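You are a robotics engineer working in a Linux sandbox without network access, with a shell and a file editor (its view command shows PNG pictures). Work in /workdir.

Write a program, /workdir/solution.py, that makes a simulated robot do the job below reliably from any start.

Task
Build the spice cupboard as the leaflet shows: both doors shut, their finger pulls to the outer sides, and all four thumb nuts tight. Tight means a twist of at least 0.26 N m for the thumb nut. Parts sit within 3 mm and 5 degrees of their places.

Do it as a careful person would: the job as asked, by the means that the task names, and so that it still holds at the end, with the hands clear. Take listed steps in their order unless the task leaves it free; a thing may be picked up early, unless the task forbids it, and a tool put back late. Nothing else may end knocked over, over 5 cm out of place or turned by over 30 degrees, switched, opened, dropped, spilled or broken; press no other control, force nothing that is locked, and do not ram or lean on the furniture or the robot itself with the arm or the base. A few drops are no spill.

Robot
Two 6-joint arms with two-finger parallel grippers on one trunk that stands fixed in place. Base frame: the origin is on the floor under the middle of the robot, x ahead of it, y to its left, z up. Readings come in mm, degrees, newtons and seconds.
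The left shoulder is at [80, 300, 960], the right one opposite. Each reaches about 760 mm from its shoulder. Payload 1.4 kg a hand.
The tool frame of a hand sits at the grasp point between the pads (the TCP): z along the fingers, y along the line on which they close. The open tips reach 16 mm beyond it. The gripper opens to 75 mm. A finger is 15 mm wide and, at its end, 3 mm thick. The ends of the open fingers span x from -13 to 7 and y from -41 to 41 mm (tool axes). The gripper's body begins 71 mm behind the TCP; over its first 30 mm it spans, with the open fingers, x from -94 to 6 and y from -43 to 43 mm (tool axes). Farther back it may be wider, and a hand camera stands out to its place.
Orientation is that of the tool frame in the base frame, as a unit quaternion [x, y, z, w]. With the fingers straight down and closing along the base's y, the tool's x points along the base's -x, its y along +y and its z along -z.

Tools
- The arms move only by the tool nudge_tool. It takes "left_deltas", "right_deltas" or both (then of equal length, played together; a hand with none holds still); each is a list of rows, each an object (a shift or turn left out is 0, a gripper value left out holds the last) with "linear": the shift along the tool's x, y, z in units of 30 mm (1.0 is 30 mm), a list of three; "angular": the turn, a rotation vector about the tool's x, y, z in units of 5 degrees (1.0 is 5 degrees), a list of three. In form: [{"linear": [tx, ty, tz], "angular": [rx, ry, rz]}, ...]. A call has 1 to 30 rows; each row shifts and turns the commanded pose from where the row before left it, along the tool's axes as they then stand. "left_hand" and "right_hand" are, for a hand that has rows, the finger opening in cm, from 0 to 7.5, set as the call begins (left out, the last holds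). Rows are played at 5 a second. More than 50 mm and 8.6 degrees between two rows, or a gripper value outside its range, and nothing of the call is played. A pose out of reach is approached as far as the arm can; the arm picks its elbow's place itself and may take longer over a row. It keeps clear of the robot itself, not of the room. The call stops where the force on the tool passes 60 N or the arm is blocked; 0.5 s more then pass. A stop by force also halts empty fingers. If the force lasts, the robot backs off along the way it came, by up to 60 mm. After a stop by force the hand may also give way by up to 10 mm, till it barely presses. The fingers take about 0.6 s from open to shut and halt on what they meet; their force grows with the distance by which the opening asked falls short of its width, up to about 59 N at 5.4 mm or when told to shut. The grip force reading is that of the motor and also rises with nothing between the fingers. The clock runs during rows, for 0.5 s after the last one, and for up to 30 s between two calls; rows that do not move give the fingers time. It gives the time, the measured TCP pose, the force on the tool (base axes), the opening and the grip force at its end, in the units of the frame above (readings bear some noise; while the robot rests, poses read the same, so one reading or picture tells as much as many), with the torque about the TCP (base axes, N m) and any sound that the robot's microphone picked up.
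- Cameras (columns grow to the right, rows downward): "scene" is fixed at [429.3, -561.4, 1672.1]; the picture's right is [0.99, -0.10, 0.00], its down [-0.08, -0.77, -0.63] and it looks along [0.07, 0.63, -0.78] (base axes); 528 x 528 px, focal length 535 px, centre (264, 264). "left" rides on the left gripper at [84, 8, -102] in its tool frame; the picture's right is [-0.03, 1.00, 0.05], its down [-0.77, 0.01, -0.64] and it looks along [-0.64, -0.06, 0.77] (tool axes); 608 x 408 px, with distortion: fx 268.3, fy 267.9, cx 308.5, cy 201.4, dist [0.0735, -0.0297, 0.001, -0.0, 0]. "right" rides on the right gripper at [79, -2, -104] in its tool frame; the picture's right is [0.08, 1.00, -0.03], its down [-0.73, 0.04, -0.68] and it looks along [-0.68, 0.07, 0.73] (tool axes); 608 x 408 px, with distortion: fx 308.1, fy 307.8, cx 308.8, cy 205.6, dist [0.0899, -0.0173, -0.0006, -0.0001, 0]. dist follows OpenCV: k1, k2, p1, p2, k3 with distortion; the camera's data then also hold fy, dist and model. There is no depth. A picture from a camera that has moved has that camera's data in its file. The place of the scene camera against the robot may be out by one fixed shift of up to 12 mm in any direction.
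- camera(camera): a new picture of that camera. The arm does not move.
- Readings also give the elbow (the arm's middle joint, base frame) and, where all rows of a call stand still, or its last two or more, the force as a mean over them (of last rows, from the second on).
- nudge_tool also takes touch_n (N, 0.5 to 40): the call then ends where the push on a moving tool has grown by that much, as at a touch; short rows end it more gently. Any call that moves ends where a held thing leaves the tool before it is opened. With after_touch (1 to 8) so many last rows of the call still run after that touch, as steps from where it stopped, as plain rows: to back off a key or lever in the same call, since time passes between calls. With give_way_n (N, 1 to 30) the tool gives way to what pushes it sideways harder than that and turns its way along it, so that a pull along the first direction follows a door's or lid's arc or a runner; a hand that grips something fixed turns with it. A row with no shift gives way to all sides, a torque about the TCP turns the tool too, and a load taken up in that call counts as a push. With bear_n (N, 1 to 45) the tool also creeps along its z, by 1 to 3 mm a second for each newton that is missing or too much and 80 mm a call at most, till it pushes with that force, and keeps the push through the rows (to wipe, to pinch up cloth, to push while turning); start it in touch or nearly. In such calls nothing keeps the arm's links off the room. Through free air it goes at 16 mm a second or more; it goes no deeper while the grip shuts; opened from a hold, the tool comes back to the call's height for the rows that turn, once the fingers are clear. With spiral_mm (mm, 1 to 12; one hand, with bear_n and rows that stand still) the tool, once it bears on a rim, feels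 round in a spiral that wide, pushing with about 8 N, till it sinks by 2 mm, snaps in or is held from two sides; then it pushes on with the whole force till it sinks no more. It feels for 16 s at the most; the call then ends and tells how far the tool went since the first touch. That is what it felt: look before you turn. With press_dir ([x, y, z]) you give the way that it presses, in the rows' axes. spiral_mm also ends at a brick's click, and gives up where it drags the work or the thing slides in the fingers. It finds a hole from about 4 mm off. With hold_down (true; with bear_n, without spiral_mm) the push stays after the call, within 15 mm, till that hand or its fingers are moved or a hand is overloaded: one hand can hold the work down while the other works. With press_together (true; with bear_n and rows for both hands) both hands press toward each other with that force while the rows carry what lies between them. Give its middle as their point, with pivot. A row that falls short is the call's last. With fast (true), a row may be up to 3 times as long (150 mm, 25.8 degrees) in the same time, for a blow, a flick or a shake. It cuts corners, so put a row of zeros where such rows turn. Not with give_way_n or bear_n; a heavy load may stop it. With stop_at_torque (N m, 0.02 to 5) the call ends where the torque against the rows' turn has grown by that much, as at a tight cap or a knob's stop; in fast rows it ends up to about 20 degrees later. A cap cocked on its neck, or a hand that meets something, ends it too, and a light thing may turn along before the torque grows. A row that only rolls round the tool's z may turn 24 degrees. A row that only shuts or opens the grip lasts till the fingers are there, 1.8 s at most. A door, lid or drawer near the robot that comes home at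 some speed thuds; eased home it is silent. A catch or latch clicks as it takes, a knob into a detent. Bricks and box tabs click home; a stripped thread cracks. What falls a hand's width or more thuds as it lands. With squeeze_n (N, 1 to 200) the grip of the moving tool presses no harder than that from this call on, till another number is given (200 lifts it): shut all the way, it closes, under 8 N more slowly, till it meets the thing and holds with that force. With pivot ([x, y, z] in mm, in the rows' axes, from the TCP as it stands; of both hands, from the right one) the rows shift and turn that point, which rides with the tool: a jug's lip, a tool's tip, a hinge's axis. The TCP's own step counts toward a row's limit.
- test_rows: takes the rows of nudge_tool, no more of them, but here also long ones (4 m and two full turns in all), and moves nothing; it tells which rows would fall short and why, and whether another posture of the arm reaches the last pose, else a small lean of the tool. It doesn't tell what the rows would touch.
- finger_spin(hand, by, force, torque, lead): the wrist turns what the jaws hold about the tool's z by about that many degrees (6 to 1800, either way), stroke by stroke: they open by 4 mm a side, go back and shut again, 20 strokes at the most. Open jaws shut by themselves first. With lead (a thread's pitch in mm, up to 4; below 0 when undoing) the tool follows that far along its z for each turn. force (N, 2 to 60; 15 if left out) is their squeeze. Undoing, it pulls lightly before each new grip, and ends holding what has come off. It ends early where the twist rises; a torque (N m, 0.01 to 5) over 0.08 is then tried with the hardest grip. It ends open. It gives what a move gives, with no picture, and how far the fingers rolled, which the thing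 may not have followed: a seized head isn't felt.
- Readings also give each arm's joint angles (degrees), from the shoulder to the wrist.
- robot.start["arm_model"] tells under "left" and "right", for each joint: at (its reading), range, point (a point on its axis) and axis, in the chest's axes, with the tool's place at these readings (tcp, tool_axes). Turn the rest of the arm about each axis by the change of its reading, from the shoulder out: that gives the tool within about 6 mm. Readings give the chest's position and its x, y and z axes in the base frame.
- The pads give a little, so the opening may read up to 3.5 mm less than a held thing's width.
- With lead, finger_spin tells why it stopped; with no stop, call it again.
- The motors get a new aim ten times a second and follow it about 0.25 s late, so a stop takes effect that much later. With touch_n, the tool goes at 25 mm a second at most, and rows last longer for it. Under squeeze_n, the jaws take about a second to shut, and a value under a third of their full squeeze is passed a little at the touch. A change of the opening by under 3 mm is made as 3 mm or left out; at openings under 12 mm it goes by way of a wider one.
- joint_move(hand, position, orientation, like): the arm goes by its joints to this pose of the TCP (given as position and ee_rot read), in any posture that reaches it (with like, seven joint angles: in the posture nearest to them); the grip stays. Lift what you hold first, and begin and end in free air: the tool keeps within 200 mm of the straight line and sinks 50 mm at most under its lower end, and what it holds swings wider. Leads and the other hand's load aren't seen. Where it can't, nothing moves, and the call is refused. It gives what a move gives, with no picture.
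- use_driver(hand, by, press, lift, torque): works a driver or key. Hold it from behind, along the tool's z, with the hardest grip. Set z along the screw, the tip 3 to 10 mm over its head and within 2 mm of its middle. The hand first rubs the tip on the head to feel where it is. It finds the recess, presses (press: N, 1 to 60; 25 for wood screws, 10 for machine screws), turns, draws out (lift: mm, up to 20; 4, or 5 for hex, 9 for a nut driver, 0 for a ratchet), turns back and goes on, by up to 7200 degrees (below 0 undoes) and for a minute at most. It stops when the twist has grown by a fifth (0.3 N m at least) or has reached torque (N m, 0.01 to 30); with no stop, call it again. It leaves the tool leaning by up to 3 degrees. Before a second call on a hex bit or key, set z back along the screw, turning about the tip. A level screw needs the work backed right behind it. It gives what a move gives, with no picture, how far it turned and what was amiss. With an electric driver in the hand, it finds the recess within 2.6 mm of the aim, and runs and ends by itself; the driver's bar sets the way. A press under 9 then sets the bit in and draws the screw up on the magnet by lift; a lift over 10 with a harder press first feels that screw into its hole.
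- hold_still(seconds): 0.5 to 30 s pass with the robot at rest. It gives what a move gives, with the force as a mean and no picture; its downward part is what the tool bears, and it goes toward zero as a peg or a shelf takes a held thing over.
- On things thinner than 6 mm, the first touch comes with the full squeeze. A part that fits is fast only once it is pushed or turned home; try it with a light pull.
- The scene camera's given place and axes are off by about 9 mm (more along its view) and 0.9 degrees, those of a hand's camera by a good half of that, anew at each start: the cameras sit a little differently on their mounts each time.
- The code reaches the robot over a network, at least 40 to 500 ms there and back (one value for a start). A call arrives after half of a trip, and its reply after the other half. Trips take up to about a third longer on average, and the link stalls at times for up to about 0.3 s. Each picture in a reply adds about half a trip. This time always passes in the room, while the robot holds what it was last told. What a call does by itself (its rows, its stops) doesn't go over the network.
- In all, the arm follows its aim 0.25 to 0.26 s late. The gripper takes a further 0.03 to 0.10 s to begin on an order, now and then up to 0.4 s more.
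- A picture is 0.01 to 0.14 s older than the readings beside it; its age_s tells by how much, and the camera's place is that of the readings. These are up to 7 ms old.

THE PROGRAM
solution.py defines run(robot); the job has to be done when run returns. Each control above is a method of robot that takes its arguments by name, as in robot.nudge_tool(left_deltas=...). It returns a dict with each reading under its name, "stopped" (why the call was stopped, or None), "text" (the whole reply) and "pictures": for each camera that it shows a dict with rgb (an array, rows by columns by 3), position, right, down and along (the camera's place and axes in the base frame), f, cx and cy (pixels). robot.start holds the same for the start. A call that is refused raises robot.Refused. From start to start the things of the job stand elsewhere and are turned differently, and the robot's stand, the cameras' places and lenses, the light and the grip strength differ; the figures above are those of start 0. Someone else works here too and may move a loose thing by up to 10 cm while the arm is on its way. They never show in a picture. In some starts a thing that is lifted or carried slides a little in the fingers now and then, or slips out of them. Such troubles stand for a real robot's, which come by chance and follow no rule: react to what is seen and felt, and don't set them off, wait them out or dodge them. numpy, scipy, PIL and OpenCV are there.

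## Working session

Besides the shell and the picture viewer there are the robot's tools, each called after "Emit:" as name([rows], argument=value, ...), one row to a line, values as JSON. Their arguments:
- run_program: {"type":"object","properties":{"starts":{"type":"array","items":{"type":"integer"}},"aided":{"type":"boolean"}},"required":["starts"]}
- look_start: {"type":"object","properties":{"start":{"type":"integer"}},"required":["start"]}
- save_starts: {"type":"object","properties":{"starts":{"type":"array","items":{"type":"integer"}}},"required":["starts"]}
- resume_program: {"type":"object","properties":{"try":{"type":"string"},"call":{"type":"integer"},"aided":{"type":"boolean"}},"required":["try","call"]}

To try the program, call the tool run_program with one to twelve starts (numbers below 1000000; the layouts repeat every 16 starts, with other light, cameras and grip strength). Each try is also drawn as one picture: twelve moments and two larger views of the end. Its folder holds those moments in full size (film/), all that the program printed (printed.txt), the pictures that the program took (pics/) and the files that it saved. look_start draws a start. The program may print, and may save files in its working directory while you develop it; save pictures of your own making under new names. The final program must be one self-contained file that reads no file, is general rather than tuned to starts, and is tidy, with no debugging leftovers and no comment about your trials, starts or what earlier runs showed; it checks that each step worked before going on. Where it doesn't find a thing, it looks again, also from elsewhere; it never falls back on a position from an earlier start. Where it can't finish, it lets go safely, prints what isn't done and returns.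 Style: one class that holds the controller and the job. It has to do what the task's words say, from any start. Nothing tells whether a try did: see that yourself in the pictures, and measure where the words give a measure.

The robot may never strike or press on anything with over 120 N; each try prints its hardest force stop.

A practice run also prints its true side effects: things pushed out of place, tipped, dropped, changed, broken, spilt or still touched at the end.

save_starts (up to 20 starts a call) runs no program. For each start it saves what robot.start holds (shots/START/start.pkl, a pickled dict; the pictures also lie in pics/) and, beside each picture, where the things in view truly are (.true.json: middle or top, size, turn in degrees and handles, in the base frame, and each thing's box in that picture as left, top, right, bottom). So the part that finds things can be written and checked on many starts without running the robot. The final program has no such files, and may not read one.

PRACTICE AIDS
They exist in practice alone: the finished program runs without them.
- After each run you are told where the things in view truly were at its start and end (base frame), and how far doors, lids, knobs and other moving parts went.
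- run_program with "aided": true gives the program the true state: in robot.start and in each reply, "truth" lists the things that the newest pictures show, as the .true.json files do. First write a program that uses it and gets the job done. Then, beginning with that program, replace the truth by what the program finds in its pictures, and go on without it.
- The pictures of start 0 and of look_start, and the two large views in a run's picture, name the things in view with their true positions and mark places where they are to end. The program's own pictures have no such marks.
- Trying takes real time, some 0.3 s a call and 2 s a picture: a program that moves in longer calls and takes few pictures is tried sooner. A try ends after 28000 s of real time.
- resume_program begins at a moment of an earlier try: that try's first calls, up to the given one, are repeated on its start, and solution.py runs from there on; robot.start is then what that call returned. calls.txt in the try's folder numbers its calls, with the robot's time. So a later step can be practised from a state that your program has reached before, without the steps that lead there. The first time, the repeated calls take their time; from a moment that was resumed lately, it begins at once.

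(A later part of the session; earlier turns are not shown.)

```bash
cd /workdir && cat src/50_job.py
```

```text
    # ------------------------------------------------------------ handling

    def make_way(self, hand, tools):
        """Announces where a hand will go, and has the other arm leave if it is too near."""
        for arm in self.arms.values():
            arm.ahead = []
        ahead = np.array([self.within_reach(hand, tool) for tool in tools])
        if self.clearance(hand, ahead, 40, self.other_arm(hand), self.arms[hand].load, 40.0).min() < 35:
            self.park(OTHER[hand])
        self.arms[hand].ahead = list(ahead)

    def lowest(self, part):
        return min(tips[:, 2].min() for _, tips in self.blocks(part))

    def take(self, hand, part, k, lean=0.0):
        """Shuts the fingers on a part that rests somewhere or that the other hand holds."""
        arm, g = self.arms[hand], self.grasps(part)
        _, opening, bite = self.leaning(part, k, lean)

        def tool(back):
            return self.leaning(part, k, lean)[0] @ shift(0, 0, -back)

        self.travel(hand, self.within_reach(hand, tool(70)), opening)
        if not self.look(hand, part):
            self.miss(part, "is not seen where it should be")
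        for back, within in ((32, 1.5), (0, 1.5)):
            self.settle(hand, shift(0, 0, 5 * abs(lean)) @ tool(back), within=within, tries=3)
            self.look(hand, part)
        self.settle(hand, tool(0), within=1.0, tries=3)
        off = six_of(inverse(self.where(hand)) @ tool(0)) * (1, 0, 1, 0, 1, 0)
        if abs(lean) > 10 * DEG:
            self.glide(hand, [shift(0, 0, -12 * abs(lean)) @ tool(0)], shake=True)
        self.grip(hand, 0, rest=3, squeeze_n=200)
        self.say('gripped', arm.opening, g.width[k], off)
        if not max(0.7, g.width[k] - 4) < arm.opening < g.width[k] + 3 + 12 * abs(lean):
            self.let_go(hand, opening)
            self.miss(part, "did not come between the fingers")
        self.attach(part, hand, shift(0, 0, 0.7 * (g.depth[k] - bite)) @ motion(off) @ inverse(g.tools[k]), np.zeros(6))
        self.doubt(part, np.array((1, 0.3, 1, 0.7, 1.5, 0.7)) * (1 + 4 * abs(lean)))
        arm.load, arm.firm, self.arms[OTHER[hand]].load = part, g.fits[k], None

    def miss(self, part, what):
        """Gives up a step, and marks a loose part to be looked for."""
        if not part.placed and not any(arm.load is part for arm in self.arms.values()):
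            self.strays.append(part)
        raise RuntimeError(f"the {part.kind} {what}")

    def check_hold(self, hand):
        """Sees how the load sits in the fingers."""
        self.doubt(self.arms[hand].load, SLIP)
        return self.look(hand, self.arms[hand].load)

    def let_go(self, hand, opening):
        """Opens the fingers and draws them off by the clearest straight way."""
        self.arms[hand].load = None
        self.grip(hand, opening, rest=2)
        T, slants = self.where(hand), spread(80, 10) * DEG
        steps = np.linspace(6, 60, 10)
        tools = T @ shift(np.outer(np.sin(slants), steps), 0, -np.outer(np.cos(slants), steps))
        q, room = self.reach(hand, tools)
        gap = self.clearance(hand, q.reshape(-1, 6), opening, self.obstacles() + self.other_arm(hand)).reshape(room.shape)
        merit = gap.clip(None, 2).sum(1) + 0.3 * gap[:, -1] + room.clip(None, 0).sum(1) / DEG - np.abs(slants)
        self.drive(hand, q[merit.argmax()])
        self.arms[hand].ahead = []

    def lift(self, hand, rise):
        T = self.where(hand)
        self.drive(hand, [self.within_reach(hand, shift(0, 0, z) @ T) for z in np.linspace(0, rise, 2 + int(rise / 7))])

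    def pick(self, plan):
        hand, part = plan.hand, plan.part
        self.make_way(hand, self.leaning(part, plan.k, plan.lean)[0] @ shift(0, 0, (-70, 0)))
        self.doubt(part, (2, 2, 0.5, 0.5, 0.5, 1))
        rested = self.lowest(part)
        self.take(hand, part, plan.k, plan.lean)
        self.lift(hand, 34 + max(0, rested - self.lowest(part)))
        self.check_hold(hand)

    def hand_over(self, giver, costs):
        """Passes a load into the other hand, by the cheapest grasp for which the arms can meet."""
        part, opening = self.arms[giver].load, self.arms[giver].opening + 10
        for k in sorted(np.flatnonzero(costs < np.inf), key=costs.item)[:20]:
            q = self.meeting(giver, k)
            if q is not None:
                self.make_way(giver, [forward(giver, q)])
                self.travel(giver, q)
                self.arms[giver].ahead = []
                self.check_hold(giver)
                self.say('PASS', k, costs[k])
                self.take(OTHER[giver], part, k)
                self.let_go(giver, opening)
                self.check_hold(OTHER[giver])
                return
        raise RuntimeError(f"the {part.kind} cannot be passed to the other hand")

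    def feel(self, hand, goal, radius):
        """Presses the load toward a pose while it circles and turns a little, so that it finds its way in."""
        part, held = self.arms[hand].load, self.held(hand)
        lever = max(35.0, np.abs(FITS[part.kind].points).max())
        t, phase = np.linspace(0, 1, 46), self.rng.uniform(0, 2 * np.pi, 2)
        r = radius * np.minimum(t / 0.7, 1) * np.minimum((1 - t) / 0.1, 1)
        poses = goal @ shift(r * np.cos(20 * t + phase[0]), r * np.sin(20 * t + phase[0]), 0)
        poses = poses @ turn(2, r / lever * np.sin(31 * t + phase[1]))
        self.drive(hand, backward(hand, poses @ held), tremble=0.7, shake=True)

    def fit(self, hand, place, way):
        """Brings the load over its place, feels it in, lowers it and lets go."""
        arm, part, other = self.arms[hand], self.arms[hand].load, OTHER[hand]
        entry, points = (FITS[part.kind].entry - place[2, 3]) * self.scale, FITS[part.kind].points * self.scale
        door = part.kind == "door"
        self.attach(part, hand, inverse(way.twin @ self.held(hand)), (0.3, 0.3, 0.3, 0.4, 0.4, 0.4))

        def pose(height):
            return self.raised(part, place, height, way.lean) @ shift(0, -DOOR_AJAR * door, 0)

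        def tool(height):
            return pose(height) @ self.held(hand)

        def height():
            return (carry(self.where(part), points) - carry(pose(0), points))[:, 2].max()

        above = tool((ROD_TOP - place[2, 3]) * self.scale + 24)
        above = shift(*-45 * self.where(self.base)[:3, 0]) @ tool(entry + 12) if door else above
        self.make_way(hand, [above, tool(entry), tool((entry + way.end) / 2), tool(way.end), tool(way.end) @ shift(0, 0, -60)])
        self.travel(hand, self.within_reach(hand, above))
        self.check_hold(hand)
        self.settle(hand, pose(entry + 8), part, points, within=2.0, tries=3)
        self.watch(other, part, points)
        self.checkpoint('over')
        for attempt in range(8):
            if attempt % 2 == 0:
                self.watch(other, part, points)
            aside = motion(self.rng.normal(0, 0.25 * attempt, 6) * (1, 1, 0, 0, 0, 0.005))
            self.settle(hand, pose(entry + 3.5) @ aside, part, points, within=1.5, tries=2)
            self.look(hand, part)
            self.look(other, part)
            self.settle(hand, pose(entry + 3.5) @ aside, part, points, within=0.9, tries=4)
            self.report(hand, part, place, 'hover')
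            self.glide(hand, [pose(entry - 9) @ aside @ self.held(hand)], stride=2.5, tremble=0.5, shake=True)
            for radius in (2.0, 3.5):
                self.say('DEPTH', entry - height())
                if height() > entry - 4.5:
                    self.feel(hand, pose(entry - 9), radius)
            self.check_hold(hand)
            self.look(other, part)
            self.report(hand, part, place, 'ENTRY %d %.1f' % (attempt, entry - height()))
            if height() < entry - 4:
                break
            self.glide(hand, [tool(entry + 7)])
        else:
            self.lift(hand, 35)
            raise RuntimeError(f"the {part.kind} does not go in")
        home = way.end == 0
        self.glide(hand, [tool(way.end - 5 * home)], stride=7, tremble=0.5, shake=True)
        for radius in (2.0, 3.0, 4.0):
            self.say('HEIGHT', height(), way.end)
            if height() > way.end + (1.2 if home else 5):
                self.feel(hand, pose(way.end - 3 * radius * home), radius)
        if door:
            inward = shift(*self.where(self.base)[:3, 0] * -0.6 * (place[0, 3] + ROD_X))
            self.glide(hand, [inward @ pose(-1) @ shift(0, DOOR_AJAR + 6, 0) @ self.held(hand)], stride=2, tremble=0.6, shake=True)
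        self.report(hand, part, place, 'down')
        self.glide(hand, [self.where(hand)])
        part.placed = True
        self.attach(part, self.base, self.sized(place), (0.4, 0.4 + 4 * door, 3 + way.end / 2, 0.7, 0.7 + door, 1))
        self.let_go(hand, arm.opening + 8)

    def misfit(self, part, place, hand):
        """How far a fitted part is seen to be from its place."""
        points = FITS[part.kind].points * self.scale
        seen = self.look(OTHER[hand], part) | self.look(hand, part)
        for observer in (hand, OTHER[hand]):
            terms = self.offset_terms(part, points)
            if not seen or np.diag(terms @ self.P @ terms.T).max() > 0.6 ** 2:
                seen |= self.watch(observer, part, points + UP * part.shape.bounds[1] * 0.7)
        self.report(hand, part, place, 'SEAT %s' % seen)
        off = carry(self.where(part), points) - carry(self.raised(part, place, 0), points)
        return np.linalg.norm(off, axis=1).max() if seen else np.inf

    def mount(self, kind, place):
        """Gets one part of this kind to its place."""
        parts = [arm.load for arm in self.arms.values() if arm.load] or self.spares(kind)
        onward = self.prospects(parts[0], place)
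        if not any(arm.load for arm in self.arms.values()):
            plan = self.best_pick(parts, onward)
            self.say('PLAN', kind, plan.hand, plan.cost, plan.k, plan.lean / DEG)
            if plan.cost == np.inf:
                self.miss(plan.part, "is out of reach")
            self.pick(plan)
        for passes in range(6):
            hand, arm = next(item for item in self.arms.items() if item[1].load)
            part, way = arm.load, self.best_fit(hand, place)
            costs = np.where(self.passable(part, hand, [self.held(hand)], [arm.opening])[0], onward[OTHER[hand]], np.inf)
            self.say('WAY', hand, way.cost, way.lean / DEG, way.end, costs.min())
            if way.cost < np.inf and way.cost + 20 * (not arm.firm) < costs.min() + PASS_COST + passes / 2:
                self.fit(hand, place, way)
                self.say('MISFIT', kind, self.misfit(part, place, hand))
                return part
            self.hand_over(hand, costs)
        raise RuntimeError(f"the {kind} cannot be held so that it fits")

    # ------------------------------------------------------------ screwing

    def stroke(self, seat):
        """The hand and the tool poses for the longest clockwise stroke about a nut's seat."""
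        nut, options = self.holds["nut"], []
        around = shift(*seat) @ turn(2, -np.arange(0, 720, 7.5) * DEG)
        obstacles = self.obstacles(*(b for b in self.bodies if b.kind == "nut" and np.linalg.norm(self.middle(b) - seat) < 25))
        for hand, k in itertools.product(SIDE, range(len(HOLDS["nut"]))):
            tools = around @ nut.tools[k]
            free = self.strain(hand, tools[:, None], np.full(len(tools), nut.width[k] + 10), obstacles, -0.7) < np.inf
            for first, end in np.flatnonzero(np.diff(np.r_[0, free, 0])).reshape(-1, 2):
                spare = max(0, end - first - 25) // 2
                options.append((min(end - first, 25) / (1 + nut.cost[k]), hand, tools[first + spare:end - spare]))
        if max((len(option[2]) for option in options), default=0) < 3:
            raise RuntimeError("there is no room to turn a nut")
        return max(options, key=lambda option: option[0])[1:]

    def screw(self, nut, place):
        seat = carry(self.where(self.base), [np.r_[place[:2, 3], POST_TOP + BOARD + 2 * (place[0, 3] > 0)] * self.scale])[0]
        hand, tools = self.stroke(seat + 1.5 * UP)
        arm, opening = self.arms[hand], self.holds["nut"].width[0] + 10
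        sweep = 7.5 * (len(tools) - 1)
        self.say('SCREW', hand, sweep, np.arccos(-tools[0][2, 2]) / DEG)
        self.make_way(hand, np.r_[tools[::3], tools[-1:], tools[:1] @ shift(0, 0, -50)])
        self.travel(hand, self.within_reach(hand, tools[0] @ shift(0, 0, -45)), opening)
        self.look(hand, nut)
        self.settle(hand, tools[0] @ shift(0, 0, -22), within=1.5, tries=2)
        self.settle(hand, tools[0], within=1.0, tries=3)
        turns = (self.where(nut)[2, 3] - seat[2]) + 0.5
        for _ in range(5):
            for _ in range(int(np.ceil(turns * 360 / sweep))):
                self.grip(hand, 0, squeeze_n=12)
                self.drive(hand, backward(hand, shift(0, 0, -2) @ tools))
                self.say('STROKE', arm.opening, self.reply[hand + "_ft_torque"], self.reply[hand + "_ft_force"], six_of(inverse(tools[-1]) @ self.where(hand)) / [1, 1, 1, DEG, DEG, DEG])
                self.grip(hand, opening)
                self.drive(hand, backward(hand, tools[::-1]))
                self.settle(hand, tools[0], within=3.5, tries=1)
            self.doubt(nut, (0, 0, 3, 0, 0, 0))
            self.look(hand, nut)
            self.say('NUT over seat', self.where(nut)[2, 3] - seat[2], self.truth('nut'))
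            self.grip(hand, 0, rest=2, squeeze_n=200)
            start, twist = self.where(hand), []
            for angle in np.arange(2, min(sweep, 50), 2) * DEG:
                self.glide(hand, [shift(*seat) @ turn(2, -angle) @ shift(*-seat) @ start])
                twist.append(self.reply[hand + "_ft_torque"][2])
                self.say('TWIST', angle / DEG, heading(self.where(hand) @ inverse(start)) / DEG, self.reply[hand + "_ft_torque"], self.reply[hand + "_ft_force"])
                if twist[-1] > self.target:
                    break
            self.glide(hand, [self.where(hand)])
            if twist[-1] > self.target:
                self.let_go(hand, opening)
                return
            self.grip(hand, opening)
            self.glide(hand, [tools[0]])
            turns = 1
        self.let_go(hand, opening)
        raise RuntimeError("a nut does not get tight")

    # ------------------------------------------------------------ the job

    def spares(self, kind):
        """The loose parts of a kind; looks for one if none is known."""
        return [body for body in self.bodies if body.kind == kind and not body.placed] or [self.search_for(kind)]

    def step(self, kind, place):
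        """One step of the leaflet, tried again where something goes wrong."""
        for left in range(3, -1, -1):
            try:
                while self.strays:
                    self.refind(self.strays.pop())
                part = self.mount(kind, place)
                break
            except RuntimeError as trouble:
                self.say('TROUBLE', trouble)
                if not left:
                    raise
        if kind == "nut":
            self.checkpoint('nut on')
            self.screw(part, place)
```

```bash
cd /workdir && cat src/00_head.py src/05_shapes.py src/07_holds.py
```

```text
"""Builds the spice cupboard with two soft arms.

All parts are tracked by matching the edges of their models to the pictures. One Kalman filter
holds their poses together with the errors of both arms and of all cameras. A planner picks hand,
grasp and, where needed, a place to set a part down in between. Lengths are in mm, angles in rad.
"""
import itertools
from types import SimpleNamespace as Record

import cv2
import numpy as np
from scipy.sparse.csgraph import dijkstra
from scipy.spatial import ConvexHull
from scipy.spatial.transform import Rotation

DEG = np.pi / 180
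UP = np.array([0.0, 0.0, 1.0])
SIDE = {"left": 1.0, "right": -1.0}
OTHER = {"left": "right", "right": "left"}


# ---------------------------------------------------------------- rigid motions

def turn(axis, angle):
    angle = np.asarray(angle, float)
    T = np.tile(np.eye(4), angle.shape + (1, 1))
    i, j = (axis + 1) % 3, (axis + 2) % 3
    T[..., i, i] = T[..., j, j] = np.cos(angle)
    T[..., j, i] = np.sin(angle)
    T[..., i, j] = -T[..., j, i]
    return T


def shift(x, y, z):
    x, y, z = np.broadcast_arrays(x, y, z)
    T = np.tile(np.eye(4), x.shape + (1, 1))
    T[..., 0, 3], T[..., 1, 3], T[..., 2, 3] = x, y, z
    return T


def inverse(T):
    out = np.array(T)
    out[..., :3, :3] = np.swapaxes(T[..., :3, :3], -1, -2)
    out[..., :3, 3:] = -out[..., :3, :3] @ T[..., :3, 3:]
    return out


def carry(T, points):
    """The points (n, 3) moved by one or many poses."""
    return np.asarray(points) @ np.swapaxes(T[..., :3, :3], -1, -2) + T[..., None, :3, 3]


def motion(six):
    """A pose from a shift and a rotation vector."""
    T = shift(*six[:3])
    T[:3, :3] = cv2.Rodrigues(np.array(six[3:], float))[0]
    return T


def six_of(T):
    return np.r_[T[:3, 3], Rotation.from_matrix(T[:3, :3]).as_rotvec()]


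def twists(T):
    """Columns: the world twists of small shifts along and turns about a frame's axes."""
    R = T[:3, :3]
    x, y, z = T[:3, 3]
    out = np.zeros((6, 6))
    out[:3, :3] = out[3:, 3:] = R
    out[:3, 3:] = np.array([[0, -z, y], [z, 0, -x], [-y, x, 0]]) @ R
    return out


def unit(v):
    return v / (np.linalg.norm(v, axis=-1, keepdims=True) + 1e-12)


def heading(T):
    return np.arctan2(T[1, 0] - T[0, 1], T[0, 0] + T[1, 1])


# ---------------------------------------------------------------- the arm

UPPER_ARM, FOREARM, ELBOW_BEND, WRIST, HAND, CRANK = 264.0, 252.24, 13.76 * DEG, 74.0, 166.3, 44.0
JOINT_LOW = np.array([-100, -65, 29, -84, -76, -114]) * DEG
JOINT_HIGH = np.array([100, 110, 160, 85, 76, 114]) * DEG
JOINT_SPARE = np.array([5, 5, 9, 4, 8, 5]) * DEG
SHAKE = np.outer(np.linspace(1, 0, 12) * (-1) ** np.arange(12), [0.35, 0.5, -0.5, 0.4, 0.4, 0.4]) * DEG
LEVERS = np.array([500, 450, 350, 260, 200, 130])
UPRIGHT = np.array([0, 0, 80, 70, 0, 0]) * DEG
FINGERS_DOWN = np.diag([-1.0, 1.0, -1.0, 1.0])
JOINT_AXES = (2, 1, 1, 1, 0, 2)
# How far the joints lie from their readings. The trim moves the tool as a shifted and turned shoulder would.
WOBBLE = np.array([0.05, 0.04, 0.04, 0.08, 0.08, 0.08]) * DEG
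OFFSET = np.array([2, 0.5, 0.4, 2.5, 2.5, 2.5]) * DEG
SAG = np.array([0, 0.52, 0.2, 0.47, 0.53, 0]) * DEG
PLAY = np.array([0.1, 0, 0, 0.06, 0.08, 0.05]) * DEG
TRIM, TRIM_LIMIT = np.array([12, 5, 4, 0.3 * DEG, 1.2 * DEG, 2.2 * DEG]), 8 * DEG


def shoulder(hand):
    return np.array([60.0, 300.0 * SIDE[hand], 960.0])


def links(hand, q):
    """The frames of the six joints and of the tool."""
    offsets = (shoulder(hand), (20, 0, 0), (0, 0, UPPER_ARM), (0, 0, FOREARM), (0, 0, -WRIST), (0, 0, 0))
    zeros = (0, 0, -ELBOW_BEND, ELBOW_BEND - np.pi, 0, 0)
    frames = [np.eye(4)]
    for j in range(6):
        frames.append(frames[-1] @ shift(*offsets[j]) @ turn(JOINT_AXES[j], q[..., j] + zeros[j]))
    return np.array(frames[1:] + [frames[-1] @ shift(-CRANK, 0, -HAND) @ FINGERS_DOWN])


def forward(hand, q):
    return links(hand, np.asarray(q))[-1]


def backward(hand, T):
    """Joint angles for tool poses. Beyond reach the elbow comes out below its range."""
    z, x = T[..., :3, 2], T[..., :3, 0]
    w = T[..., :3, 3] - HAND * z - CRANK * x - shoulder(hand)
    swing = np.arctan2(w[..., 1], w[..., 0])
    c, s = np.cos(swing), np.sin(swing)
    aside = np.arcsin(np.clip(c * z[..., 1] - s * z[..., 0], -1, 1))
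    pitch = np.arctan2(c * z[..., 0] + s * z[..., 1], -z[..., 2])
    out = np.hypot(w[..., 0], w[..., 1]) - 20 - WRIST * np.sin(pitch)
    up = w[..., 2] + WRIST * np.cos(pitch)
    cosine = (out ** 2 + up ** 2 - UPPER_ARM ** 2 - FOREARM ** 2) / (2 * UPPER_ARM * FOREARM)
    elbow = np.arccos(np.clip(cosine, -1, 1))
    lift = np.arctan2(out, up) - np.arctan2(FOREARM * np.sin(elbow), UPPER_ARM + FOREARM * np.cos(elbow))
    wrist = (turn(2, swing) @ turn(1, -pitch) @ turn(0, aside))[..., :3, :3]
    roll = np.arctan2(-(wrist[..., 1] * x).sum(-1), -(wrist[..., 0] * x).sum(-1))
    elbow = elbow + ELBOW_BEND
    return np.stack([swing, lift, elbow, np.pi - pitch - lift - elbow, aside, roll], -1)


def effort(a, b):
    """About how far the arm moves between two postures."""
    return np.linalg.norm(np.subtract(a, b) * LEVERS, axis=-1)


def joint_room(q):
    return np.minimum(q - JOINT_LOW, JOINT_HIGH - q).min(-1)


def joint_twists(frames):
    axes = np.stack([T[..., :3, a] for T, a in zip(frames, JOINT_AXES)], -1)
    return np.concatenate([np.cross(np.stack(frames[:6, ..., :3, 3], -1), axes, axis=-2), axes], -2)


# ---------------------------------------------------------------- shapes

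PLANES = 8


def box(x, y, z):
    """A box from three ranges; a single number stands for a range about zero."""
    return np.array([sorted(r) if np.ndim(r) else (-r, r) for r in (x, y, z)], float).T


def box_planes(b):
    """A convex solid is a set of planes (normal, offset); inside, all of them give less than 0."""
    planes = np.c_[np.r_[-np.eye(3), np.eye(3)], np.r_[b[0], -b[1]]]
    return np.resize(planes, (PLANES, 4))


def box_corners(b):
    return np.array(list(itertools.product(*b.T)))


def block(b, pose):
    return box_planes(b) @ inverse(pose), carry(pose, box_corners(b))


def beads(b, radius, spacing):
    """Balls (middle, radius) that line a box from inside."""
    inset = np.minimum(radius, (b[1] - b[0]) / 2)
    low, high = b[0] + inset, b[1] - inset
    points = np.array(list(itertools.product(*map(np.linspace, low, high, 1 + np.ceil((high - low) / spacing).astype(int)))))
    points = points[((points == low) | (points == high)).any(1)]
    return np.c_[points, np.full(len(points), radius)]


def hull_planes(points):
    return np.resize(np.unique(ConvexHull(points).equations.round(5), axis=0), (PLANES, 4))


def depth_in(solids, points):
    """How deep each point lies in any of the solids; outside, about minus its distance."""
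    heights = solids[..., :3].astype(np.float32) @ points.T.astype(np.float32) + solids[..., 3:].astype(np.float32)
    return -heights.max(1).min(0)


def line(a, b, radius=0.0, step=6.0):
    """An edge as rows of middle, direction, half length and, for a cylinder's side, its radius."""
    a, b = np.array(a, float), np.array(b, float)
    length = np.linalg.norm(b - a)
    n = int(np.clip(round(length / step), 1, 8 + length / 20))
    middles = a + np.outer((np.arange(n) + 0.5) / n, b - a)
    return np.c_[middles, np.tile(np.r_[unit(b - a), length / n / 2, radius], (n, 1))]


def ring(centre, radius, axis=2):
    n = 8 if radius < 6 else 16
    T = shift(*centre) @ turn(axis, np.arange(n) * 2 * np.pi / n)
    out, along = T[:, :3, (axis + 1) % 3], T[:, :3, (axis + 2) % 3]
    return np.c_[T[:, :3, 3] + radius * out, along, np.full(n, radius * 2 / n), np.zeros(n)]


def box_edges(b):
    for axis in range(3):
        for i, j in itertools.product((0, 1), repeat=2):
            ends = b.copy()
            ends[:, (axis + 1) % 3], ends[:, (axis + 2) % 3] = b[i, (axis + 1) % 3], b[j, (axis + 2) % 3]
            yield axis, line(*ends)


def creases(boxes):
    """The edges of a union of boxes."""
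    boxes = np.array(boxes)
    for b in boxes:
        for axis, edge in box_edges(b):
            around = np.roll([[0, 1, 1], [0, 1, -1], [0, -1, -1], [0, -1, 1]], axis, 1)
            probes = (edge[:, None, :3] + 0.05 * around)[:, :, None]
            filled = ((probes > boxes[:, 0]) & (probes < boxes[:, 1])).all(-1).any(-1)
            if (filled.sum(1) % 2).any():
                yield edge[filled.sum(1) % 2 == 1]


def model(edges, solids, bulk, scaled=1.0, **more):
    """Edges for matching, solids that hide things, and coarser boxes to keep clear of."""
    bounds = np.array([np.min(bulk, (0, 1)), np.max(bulk, (0, 1))])
    return Record(edges=np.concatenate(edges), labels=np.repeat(np.arange(len(edges)), [len(e) for e in edges]),
                  solids=np.array(solids), bulk=np.array(bulk), bounds=bounds, middle=bounds.mean(0),
                  radius=np.linalg.norm(bounds[1] - bounds[0]) / 2, scaled=scaled, **more)


def shape(boxes=(), cylinders=(), rings=(), bulk=None, colour=None, scaled=1.0):
    edges = list(creases(boxes)) + [ring(*r) for r in rings]
    solids = [box_planes(b) for b in boxes]
    for x, y, low, high, r in cylinders:
        edges += [line((x, y, low), (x, y, high), side * r) for side in (1, -1)] + [ring((x, y, high), r)]
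        for angle in np.arange(4 if r > 6 else 1) * np.pi / 4:
            slab = box(0.92 * r, (0.38 if r > 6 else 0.92) * r, (low, high))
            solids.append(box_planes(slab) @ inverse(shift(x, y, 0) @ turn(2, angle)))
    return model(edges, solids, bulk or boxes, scaled, colour=colour)


def both(make):
    return [make(1), make(-1)]


def corners(make):
    return [make(a, b) for a in (1, -1) for b in (1, -1)]


# Each part is drawn as it sits in the cupboard (x to the back, y to the left), with its origin
# underneath. All sizes are scaled by one factor, which is measured.
ROD_X, ROD_Y, ROD_TOP = 50.0, 120.0, 161.5
BASE_TOP, SEAT, POST, PLANK, BOARD, NUT, DOOR = 26.0, 3.5, 137.6, 62.0, 10.0, 12.0, 130.35
RACK_FLOOR, RACK_TOP = 6.0, 22.0
SHAPES = {
    "base": shape(
        [box(68, 138, (-16, -SEAT)), box(68, 107.5, (-SEAT, 0))]
        + both(lambda b: box(68, (132.5 * b, 138 * b), (-SEAT, 0)))
        + both(lambda b: box(37.5, (107.5 * b, 132.5 * b), (-SEAT, 0)))
        + corners(lambda a, b: box((62.5 * a, 68 * a), (107.5 * b, 132.5 * b), (-SEAT, 0))),
        corners(lambda a, b: (ROD_X * a, ROD_Y * b, -SEAT, ROD_TOP, 2.6)),
        bulk=[box(68, 138, (-BASE_TOP, 0)), box(86, 156, (-BASE_TOP, -6))]
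        + corners(lambda a, b: box(3, 3, (0, ROD_TOP)) + (ROD_X * a, ROD_Y * b, 0))),
    "post": shape([box(7, 7, (0, POST))] + corners(lambda a, b: box((5.7 * a, 12 * a), (5.7 * b, 12 * b), (0, POST))),
                  rings=[((0, 0, POST), 3.5), ((0, 0, 0), 3.5)], bulk=[box(12, 12, (0, POST))]),
    "long plank": shape([box(5, 112.5, (0, PLANK))]),
    "short plank": shape([box(5, 42.5, (0, PLANK))]),
    "track": shape([box(8.3, 107.5, (0, 2)), box(0.6, 107.5, (2, 10))]
                   + both(lambda a: box((6 * a, 8.3 * a), 107.5, (2, 12)))
                   + both(lambda b: box(5, (107.5 * b, 112.5 * b), (0, 2))), bulk=[box(8.3, 107.5, (0, 12))]),
    "shelf": shape([box(37.5, 125, (0, BOARD)), box((37.5, 55), 107.5, (0, BOARD)),
                    box((-37.5, -32.5), 100, (BOARD, 26))], colour=("blue", (-35, 90, 23))),
    "door": shape([box(2, 58.75, (0, DOOR))], rings=both(lambda a: ((2 * a, 38, 65), 11, 0)),
                  colour=("pink", (0, 50, DOOR - 5))),
    "top": shape([box(68, 138, (0, BOARD)), box((-67, -62), 80, (BOARD, 26))],
                 rings=corners(lambda a, b: ((ROD_X * a, ROD_Y * b, BOARD), 3.5)), colour=("blue", (-64.5, 70, 23))),
    "rail": shape([box(13.5, 134, (0, 2)), box((11.5, 13.5), 80, (2, 28))],
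                  rings=both(lambda b: ((-0.5, ROD_Y * b, 2), 3.5))),
    "nut": shape(cylinders=[(0, 0, 0, NUT, 12.5)], rings=[((0, 0, NUT), 3), ((0, 0, 0), 12.5)],
                 bulk=[box(12, 12, (0, NUT))], colour=("dark", (6, 7, NUT))),
    "leaflet": shape([box((0, 1), 188, (0, 274))], bulk=[box((-4, 30), 198, (0, 284))], scaled=0.0),
    "plank rack": shape([box(35, 125, (0, RACK_TOP))]),
    "long rack": shape([box(42, 80, (0, RACK_TOP))]),
    "post rack": shape([box(60, 117.5, (0, RACK_TOP))]),
}
# What the slots of each rack are cut for, and how it stands there.
SLOTS = {
    "plank rack": [("short plank", shift(0, y, RACK_FLOOR) @ turn(2, np.pi / 2)) for y in (-105, -63, -21, 21)]
    + [("door", shift(0, y, RACK_FLOOR) @ turn(2, np.pi / 2) @ turn(1, 2.8 * DEG)) for y in (63, 105)],
    "long rack": [("long plank", shift(x, 0, RACK_FLOOR)) for x in (-22, 22)],
    "post rack": [("post", shift(32.3, y, RACK_FLOOR)) for y in (-87, -29, 29, 87)],
}
# How many turns about the upright leave a thing the same.
SYMMETRY = {"post": 4, "long plank": 2, "short plank": 2, "track": 2, "long rack": 2, "nut": 24}


def filled_rack(kind):
    """One model of a rack with all that stands in it."""
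    edges, solids = [SHAPES[kind].edges], [SHAPES[kind].solids]
    for part, T in SLOTS[kind]:
        form = SHAPES[part]
        moved = np.c_[carry(T, form.edges[:, :3]), form.edges[:, 3:6] @ T[:3, :3].T, form.edges[:, 6:]]
        edges += [moved[form.labels == label] for label in np.unique(form.labels)]
        solids.append(form.solids @ inverse(T))
    return model(edges, np.concatenate(solids), SHAPES[kind].bulk, colour=None)


SHAPES.update({"full " + kind: filled_rack(kind) for kind in SLOTS})

# The gripper in the tool frame. A finger is drawn with its pad at y = 0 and its back toward +y.
FINGER = np.array([(7, 0, 16), (-8, 0, 16), (7, 3, 16), (-8, 3, 16),
                   (7, 0, -62), (-80, 0, -62), (7, 28, -62), (-80, 28, -62)], float)
FINGER_PLANES = hull_planes(FINGER)
FINGER_EDGES = np.array([[(6, 3.15, 13), (6, 7.4, -11)], [(6, 10.15, -18), (6, 20.2, -42)], [(6, 0.6, 15), (6, 2, 15)]])
for side_name, side in SIDE.items():
    SHAPES[side_name + " finger"] = model([line(*ends, step=4.0) for ends in FINGER_EDGES * (1, side, 1)],
                                          [], [box(6, 3, 16)], scaled=0.0)


def finger_beads():
    """Points on a finger, each with the distance that it is to keep from things."""
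    rows = []
    for z in (16, 11, 5, -2, -10, -18, -26, -34, -42, -50, -58, -66):
        back = np.interp(-z, (-16, -8, 28, 42, 50, 60), (-8, -13, -44, -62, -85, -94))
        thick = np.interp(-z, (-16, 11, 18, 50, 60), (2.8, 7.4, 10.2, 23.5, 27))
        for x in np.linspace(6.5, back, 2 + int(-back / (9 if z > -30 else 13))):
            rows += [(x, 0, z, 1.2), (x, thick, z, 1.2 + (16 - z) / 40)]
        if thick > 12:
            rows += [(x, thick / 2, z, 3) for x in (6.5, back)]
    return np.array(rows)


FINGER_BEADS = finger_beads()
PALM = box((-95, 8), 44, (-98, -70))
CAMERA_BOX = box(21, 21, (-32, 2))
HAND_BOXES = [PALM, box((-76, -12), 32, (-200, -98)), box((-12, 80), 12, (-134, -114))]
ARM_BOXES = [(1, box(38, 38, (-40, 300))), (2, box((-75, 30), 38, (-30, 280))), (3, box((-30, 85), 35, (-105, 30)))]
CAMERA_BEADS = beads(CAMERA_BOX, 5, 14) + (0, 0, 0, 4)
HAND_BEADS = np.concatenate([beads(b, r, s) for b, r, s in zip(HAND_BOXES + [box((-95, 8), 6, (-69, -57))],
                                                                (6, 16, 10, 6), (16, 30, 16, 12))]) + (0, 0, 0, 3)
ARM_BEADS = [(j, beads(b, 20, 45) + (0, 0, 0, 6)) for j, b in ARM_BOXES[1:]]
TRUNK = ([box((-200, 170), 435, (840, 897)), box((-200, 100), 150, (0, 860)), box(55, 55, (860, 1400))]
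         + both(lambda b: box((10, 115), (250 * b, 350 * b), (890, 1000))))
BENCH_GUESS = 730.0
DIRECTIONS = 12
CELL = 2.5
FOUND = 0.58
AJAR = 6.0
WHOLE_BENCH = (-300, 340), 620
REGIONS = {"nut": ((-280, 50), (-520, -120))}
RESTING = {"flat": (0, (2, 4, 0.7, 0.3, 0.3, 1.5)), "top": (18, (5, 5, 6, 3, 3, 3)), "nut": (RACK_TOP, (1.5, 1.5, 0.7, 0.3, 0.3, 0))}
SURVEY_SPOTS = {"left": [(0, 0), (0, 0), (0, 60), (-150, 60), (-130, 330), (-50, 450), (110, 430), (110, 270)],
                "right": [(0, 0), (0, 0), (0, -60), (-150, -30), (-110, -300), (60, -370), (60, -250)]}
SEARCH_SPOTS = [(-170, 0), (60, 330), (-130, -330), (-150, 330), (110, -350), (230, 330), (0, 0)]
LIES = {"track": 1, "rail": 1, "plank rack": 1, "long rack": 1, "top": -1, "nut": -1, "post rack": -1}
RACK_PLAY = {"post": (0.7, 0.7, 0.4, 0.5, 0.5, 2), "door": (0.7, 3, 0.4, 0.2, 2, 1),
             "short plank": (0.7, 4, 0.4, 0.2, 0.7, 0.7), "long plank": (0.7, 4, 0.4, 0.2, 0.7, 0.7)}


# ---------------------------------------------------------------- how parts are held and where they go

def spread(limit, step):
    return np.arange(-limit, limit + 1, step)


def hold(edge, depth, width, offsets=(0,), tilts=spread(60, 10), sides=(0, np.pi), past=0.0, leans=(0, 0), cost=0.0, fits=True):
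    """Pinches along x over an edge that runs along y, at several offsets along it and tilts in its plane.

    Where the part lies loose, the fingers may lean across the edge; it turns as they shut.
    """
    pinch = np.array([[0, 1, 0, 0], [1, 0, 0, 0], [0, 0, -1, 8.5 - past], [0, 0, 0, 1.0]])
    return [dict(foot=edge @ shift(0, offset, -depth), depth=depth, width=width, leans=leans, fits=fits,
                 rest=shift(0, 0, 7.5 * (np.cos(tilt) + abs(np.sin(tilt)))) @ turn(2, side) @ turn(0, tilt) @ pinch,
                 cost=cost + (offset / 80) ** 2 + 0.5 * tilt ** 2)
            for side in sides for offset in offsets for tilt in np.multiply(tilts, DEG)]


def plank_holds(half, depths, offsets):
    over = [hold(shift(0, 0, PLANK), depth, 10, offsets, sides=(0,), cost=k) for k, depth in enumerate(depths)]
    return (sum(over, []) + hold(shift(0, half, 31) @ turn(0, -np.pi / 2), 20, 10, (0,), FEW_TILTS, fits=False, cost=half / 60)
            + hold(shift(5, 0, 31) @ SIDEWAYS, 8.5, PLANK, offsets[2:-2], spread(45, 15), cost=0.7))


def board_holds(back, half):
    edges = both(lambda b: shift(0, half * b, 5) @ turn(2, b * np.pi / 2)) + [shift(back, y, 5) for y in (-60, 0, 60)]
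    return sum((hold(edge @ SIDEWAYS, 28, BOARD, tilts=FEW_TILTS, fits=False, cost=1.0) for edge in edges), [])


SIDEWAYS = turn(1, np.pi / 2)
FEW_TILTS = spread(60, 20)
HOLDS = {
    "post": sum((hold(shift(0, 0, POST), depth, 24, (0,), np.r_[-90:-20:10, 30:100:10], (0,), past=8.5) for depth in (26, 50, 80)), []),
    "long plank": plank_holds(112.5, (24,), spread(90, 30)),
    "short plank": plank_holds(42.5, (16, 10), spread(36, 12)),
    "track": hold(shift(0, 0, 12), 9.5, 16.6, spread(90, 30), sides=(0,), leans=(-12, 12))
    + hold(shift(7.15, 0, 12), 9.5, 2.3, spread(60, 30), spread(20, 10), leans=(42, 54), fits=False),
    "shelf": hold(shift(-35, 0, 26), 13, 5, spread(81, 27), leans=(-18, 18)) + board_holds(55, 125),
    "door": hold(shift(0, 0, DOOR), 22, 4, spread(45, 15))
    + sum(both(lambda b: hold(shift(0, 58.75 * b, 65) @ turn(0, -b * np.pi / 2), 22, 4, (-35, 35), FEW_TILTS, fits=False)), []),
    "top": hold(shift(-64.5, 0, 26), 13, 5, spread(66, 22), leans=(-42, 42)) + board_holds(68, 138),
    "rail": hold(shift(12.5, 0, 28), 21, 2, spread(66, 22), leans=(-48, 48))
    + hold(shift(-13.5, 0, 1) @ inverse(SIDEWAYS), 18, 2, spread(90, 45), FEW_TILTS, fits=False, cost=0.5),
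    "nut": hold(shift(0, 0, NUT), 9.5, 25, tilts=spread(80, 10), sides=(0,)),
}
POST_TOP = POST - SEAT


def fitting(entry, points, slide=0.0, lean=0, lean_cost=10.0):
    """The height at which a part engages, the points that do, how far it may slide home and how far lean."""
    return Record(entry=entry, points=np.array(points, float), slide=slide, lean=lean, lean_cost=lean_cost)


FITS = {
    "post": fitting(ROD_TOP, [(0, 0, 0)], 70),
    "long plank": fitting(POST_TOP, both(lambda b: (0, 112 * b, 0)), POST_TOP, 6, 25),
    "short plank": fitting(POST_TOP, both(lambda b: (0, 42 * b, 0)), POST_TOP, 6, 25),
    "track": fitting(POST_TOP, both(lambda b: (0, 112 * b, 0)), 15, 30, 6),
    "shelf": fitting(POST_TOP, both(lambda b: (0, 120 * b, 0)), 0, 12, 25),
    "door": fitting(12, both(lambda b: (0, 58 * b, 0))),
    "top": fitting(ROD_TOP, corners(lambda a, b: (ROD_X * a, ROD_Y * b, 0)), 20, 6, 35),
    "rail": fitting(ROD_TOP, both(lambda b: (-0.5, ROD_Y * b, 0)), 10, 24, 16),
    "nut": fitting(ROD_TOP, [(0, 0, 0)]),
}


def walls(z):
    return [("long plank", shift(ROD_X, 0, z))] + both(lambda b: ("short plank", shift(0, -ROD_Y * b, z) @ turn(2, np.pi / 2)))


STEPS = (corners(lambda a, b: ("post", shift(ROD_X * a, ROD_Y * b, -SEAT)))
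         + walls(0) + [("track", shift(-ROD_X, 0, 0)), ("shelf", shift(0, 0, PLANK))] + walls(PLANK + BOARD)
         + both(lambda b: ("door", shift(3.3 * b - ROD_X, -54 * b, 2) @ turn(2, np.pi * (b > 0))))
         + [("top", shift(0, 0, POST_TOP)), ("rail", shift(ROD_X + 0.5, 0, POST_TOP + BOARD))]
         + corners(lambda a, b: ("nut", shift(ROD_X * a, ROD_Y * b, ROD_TOP - 11.5))))
SLIP = (2.5, 0.1, 2.5, 0.2, 3, 0.2)
PASS_COST = 2.0
DOOR_AJAR = 10.0
```

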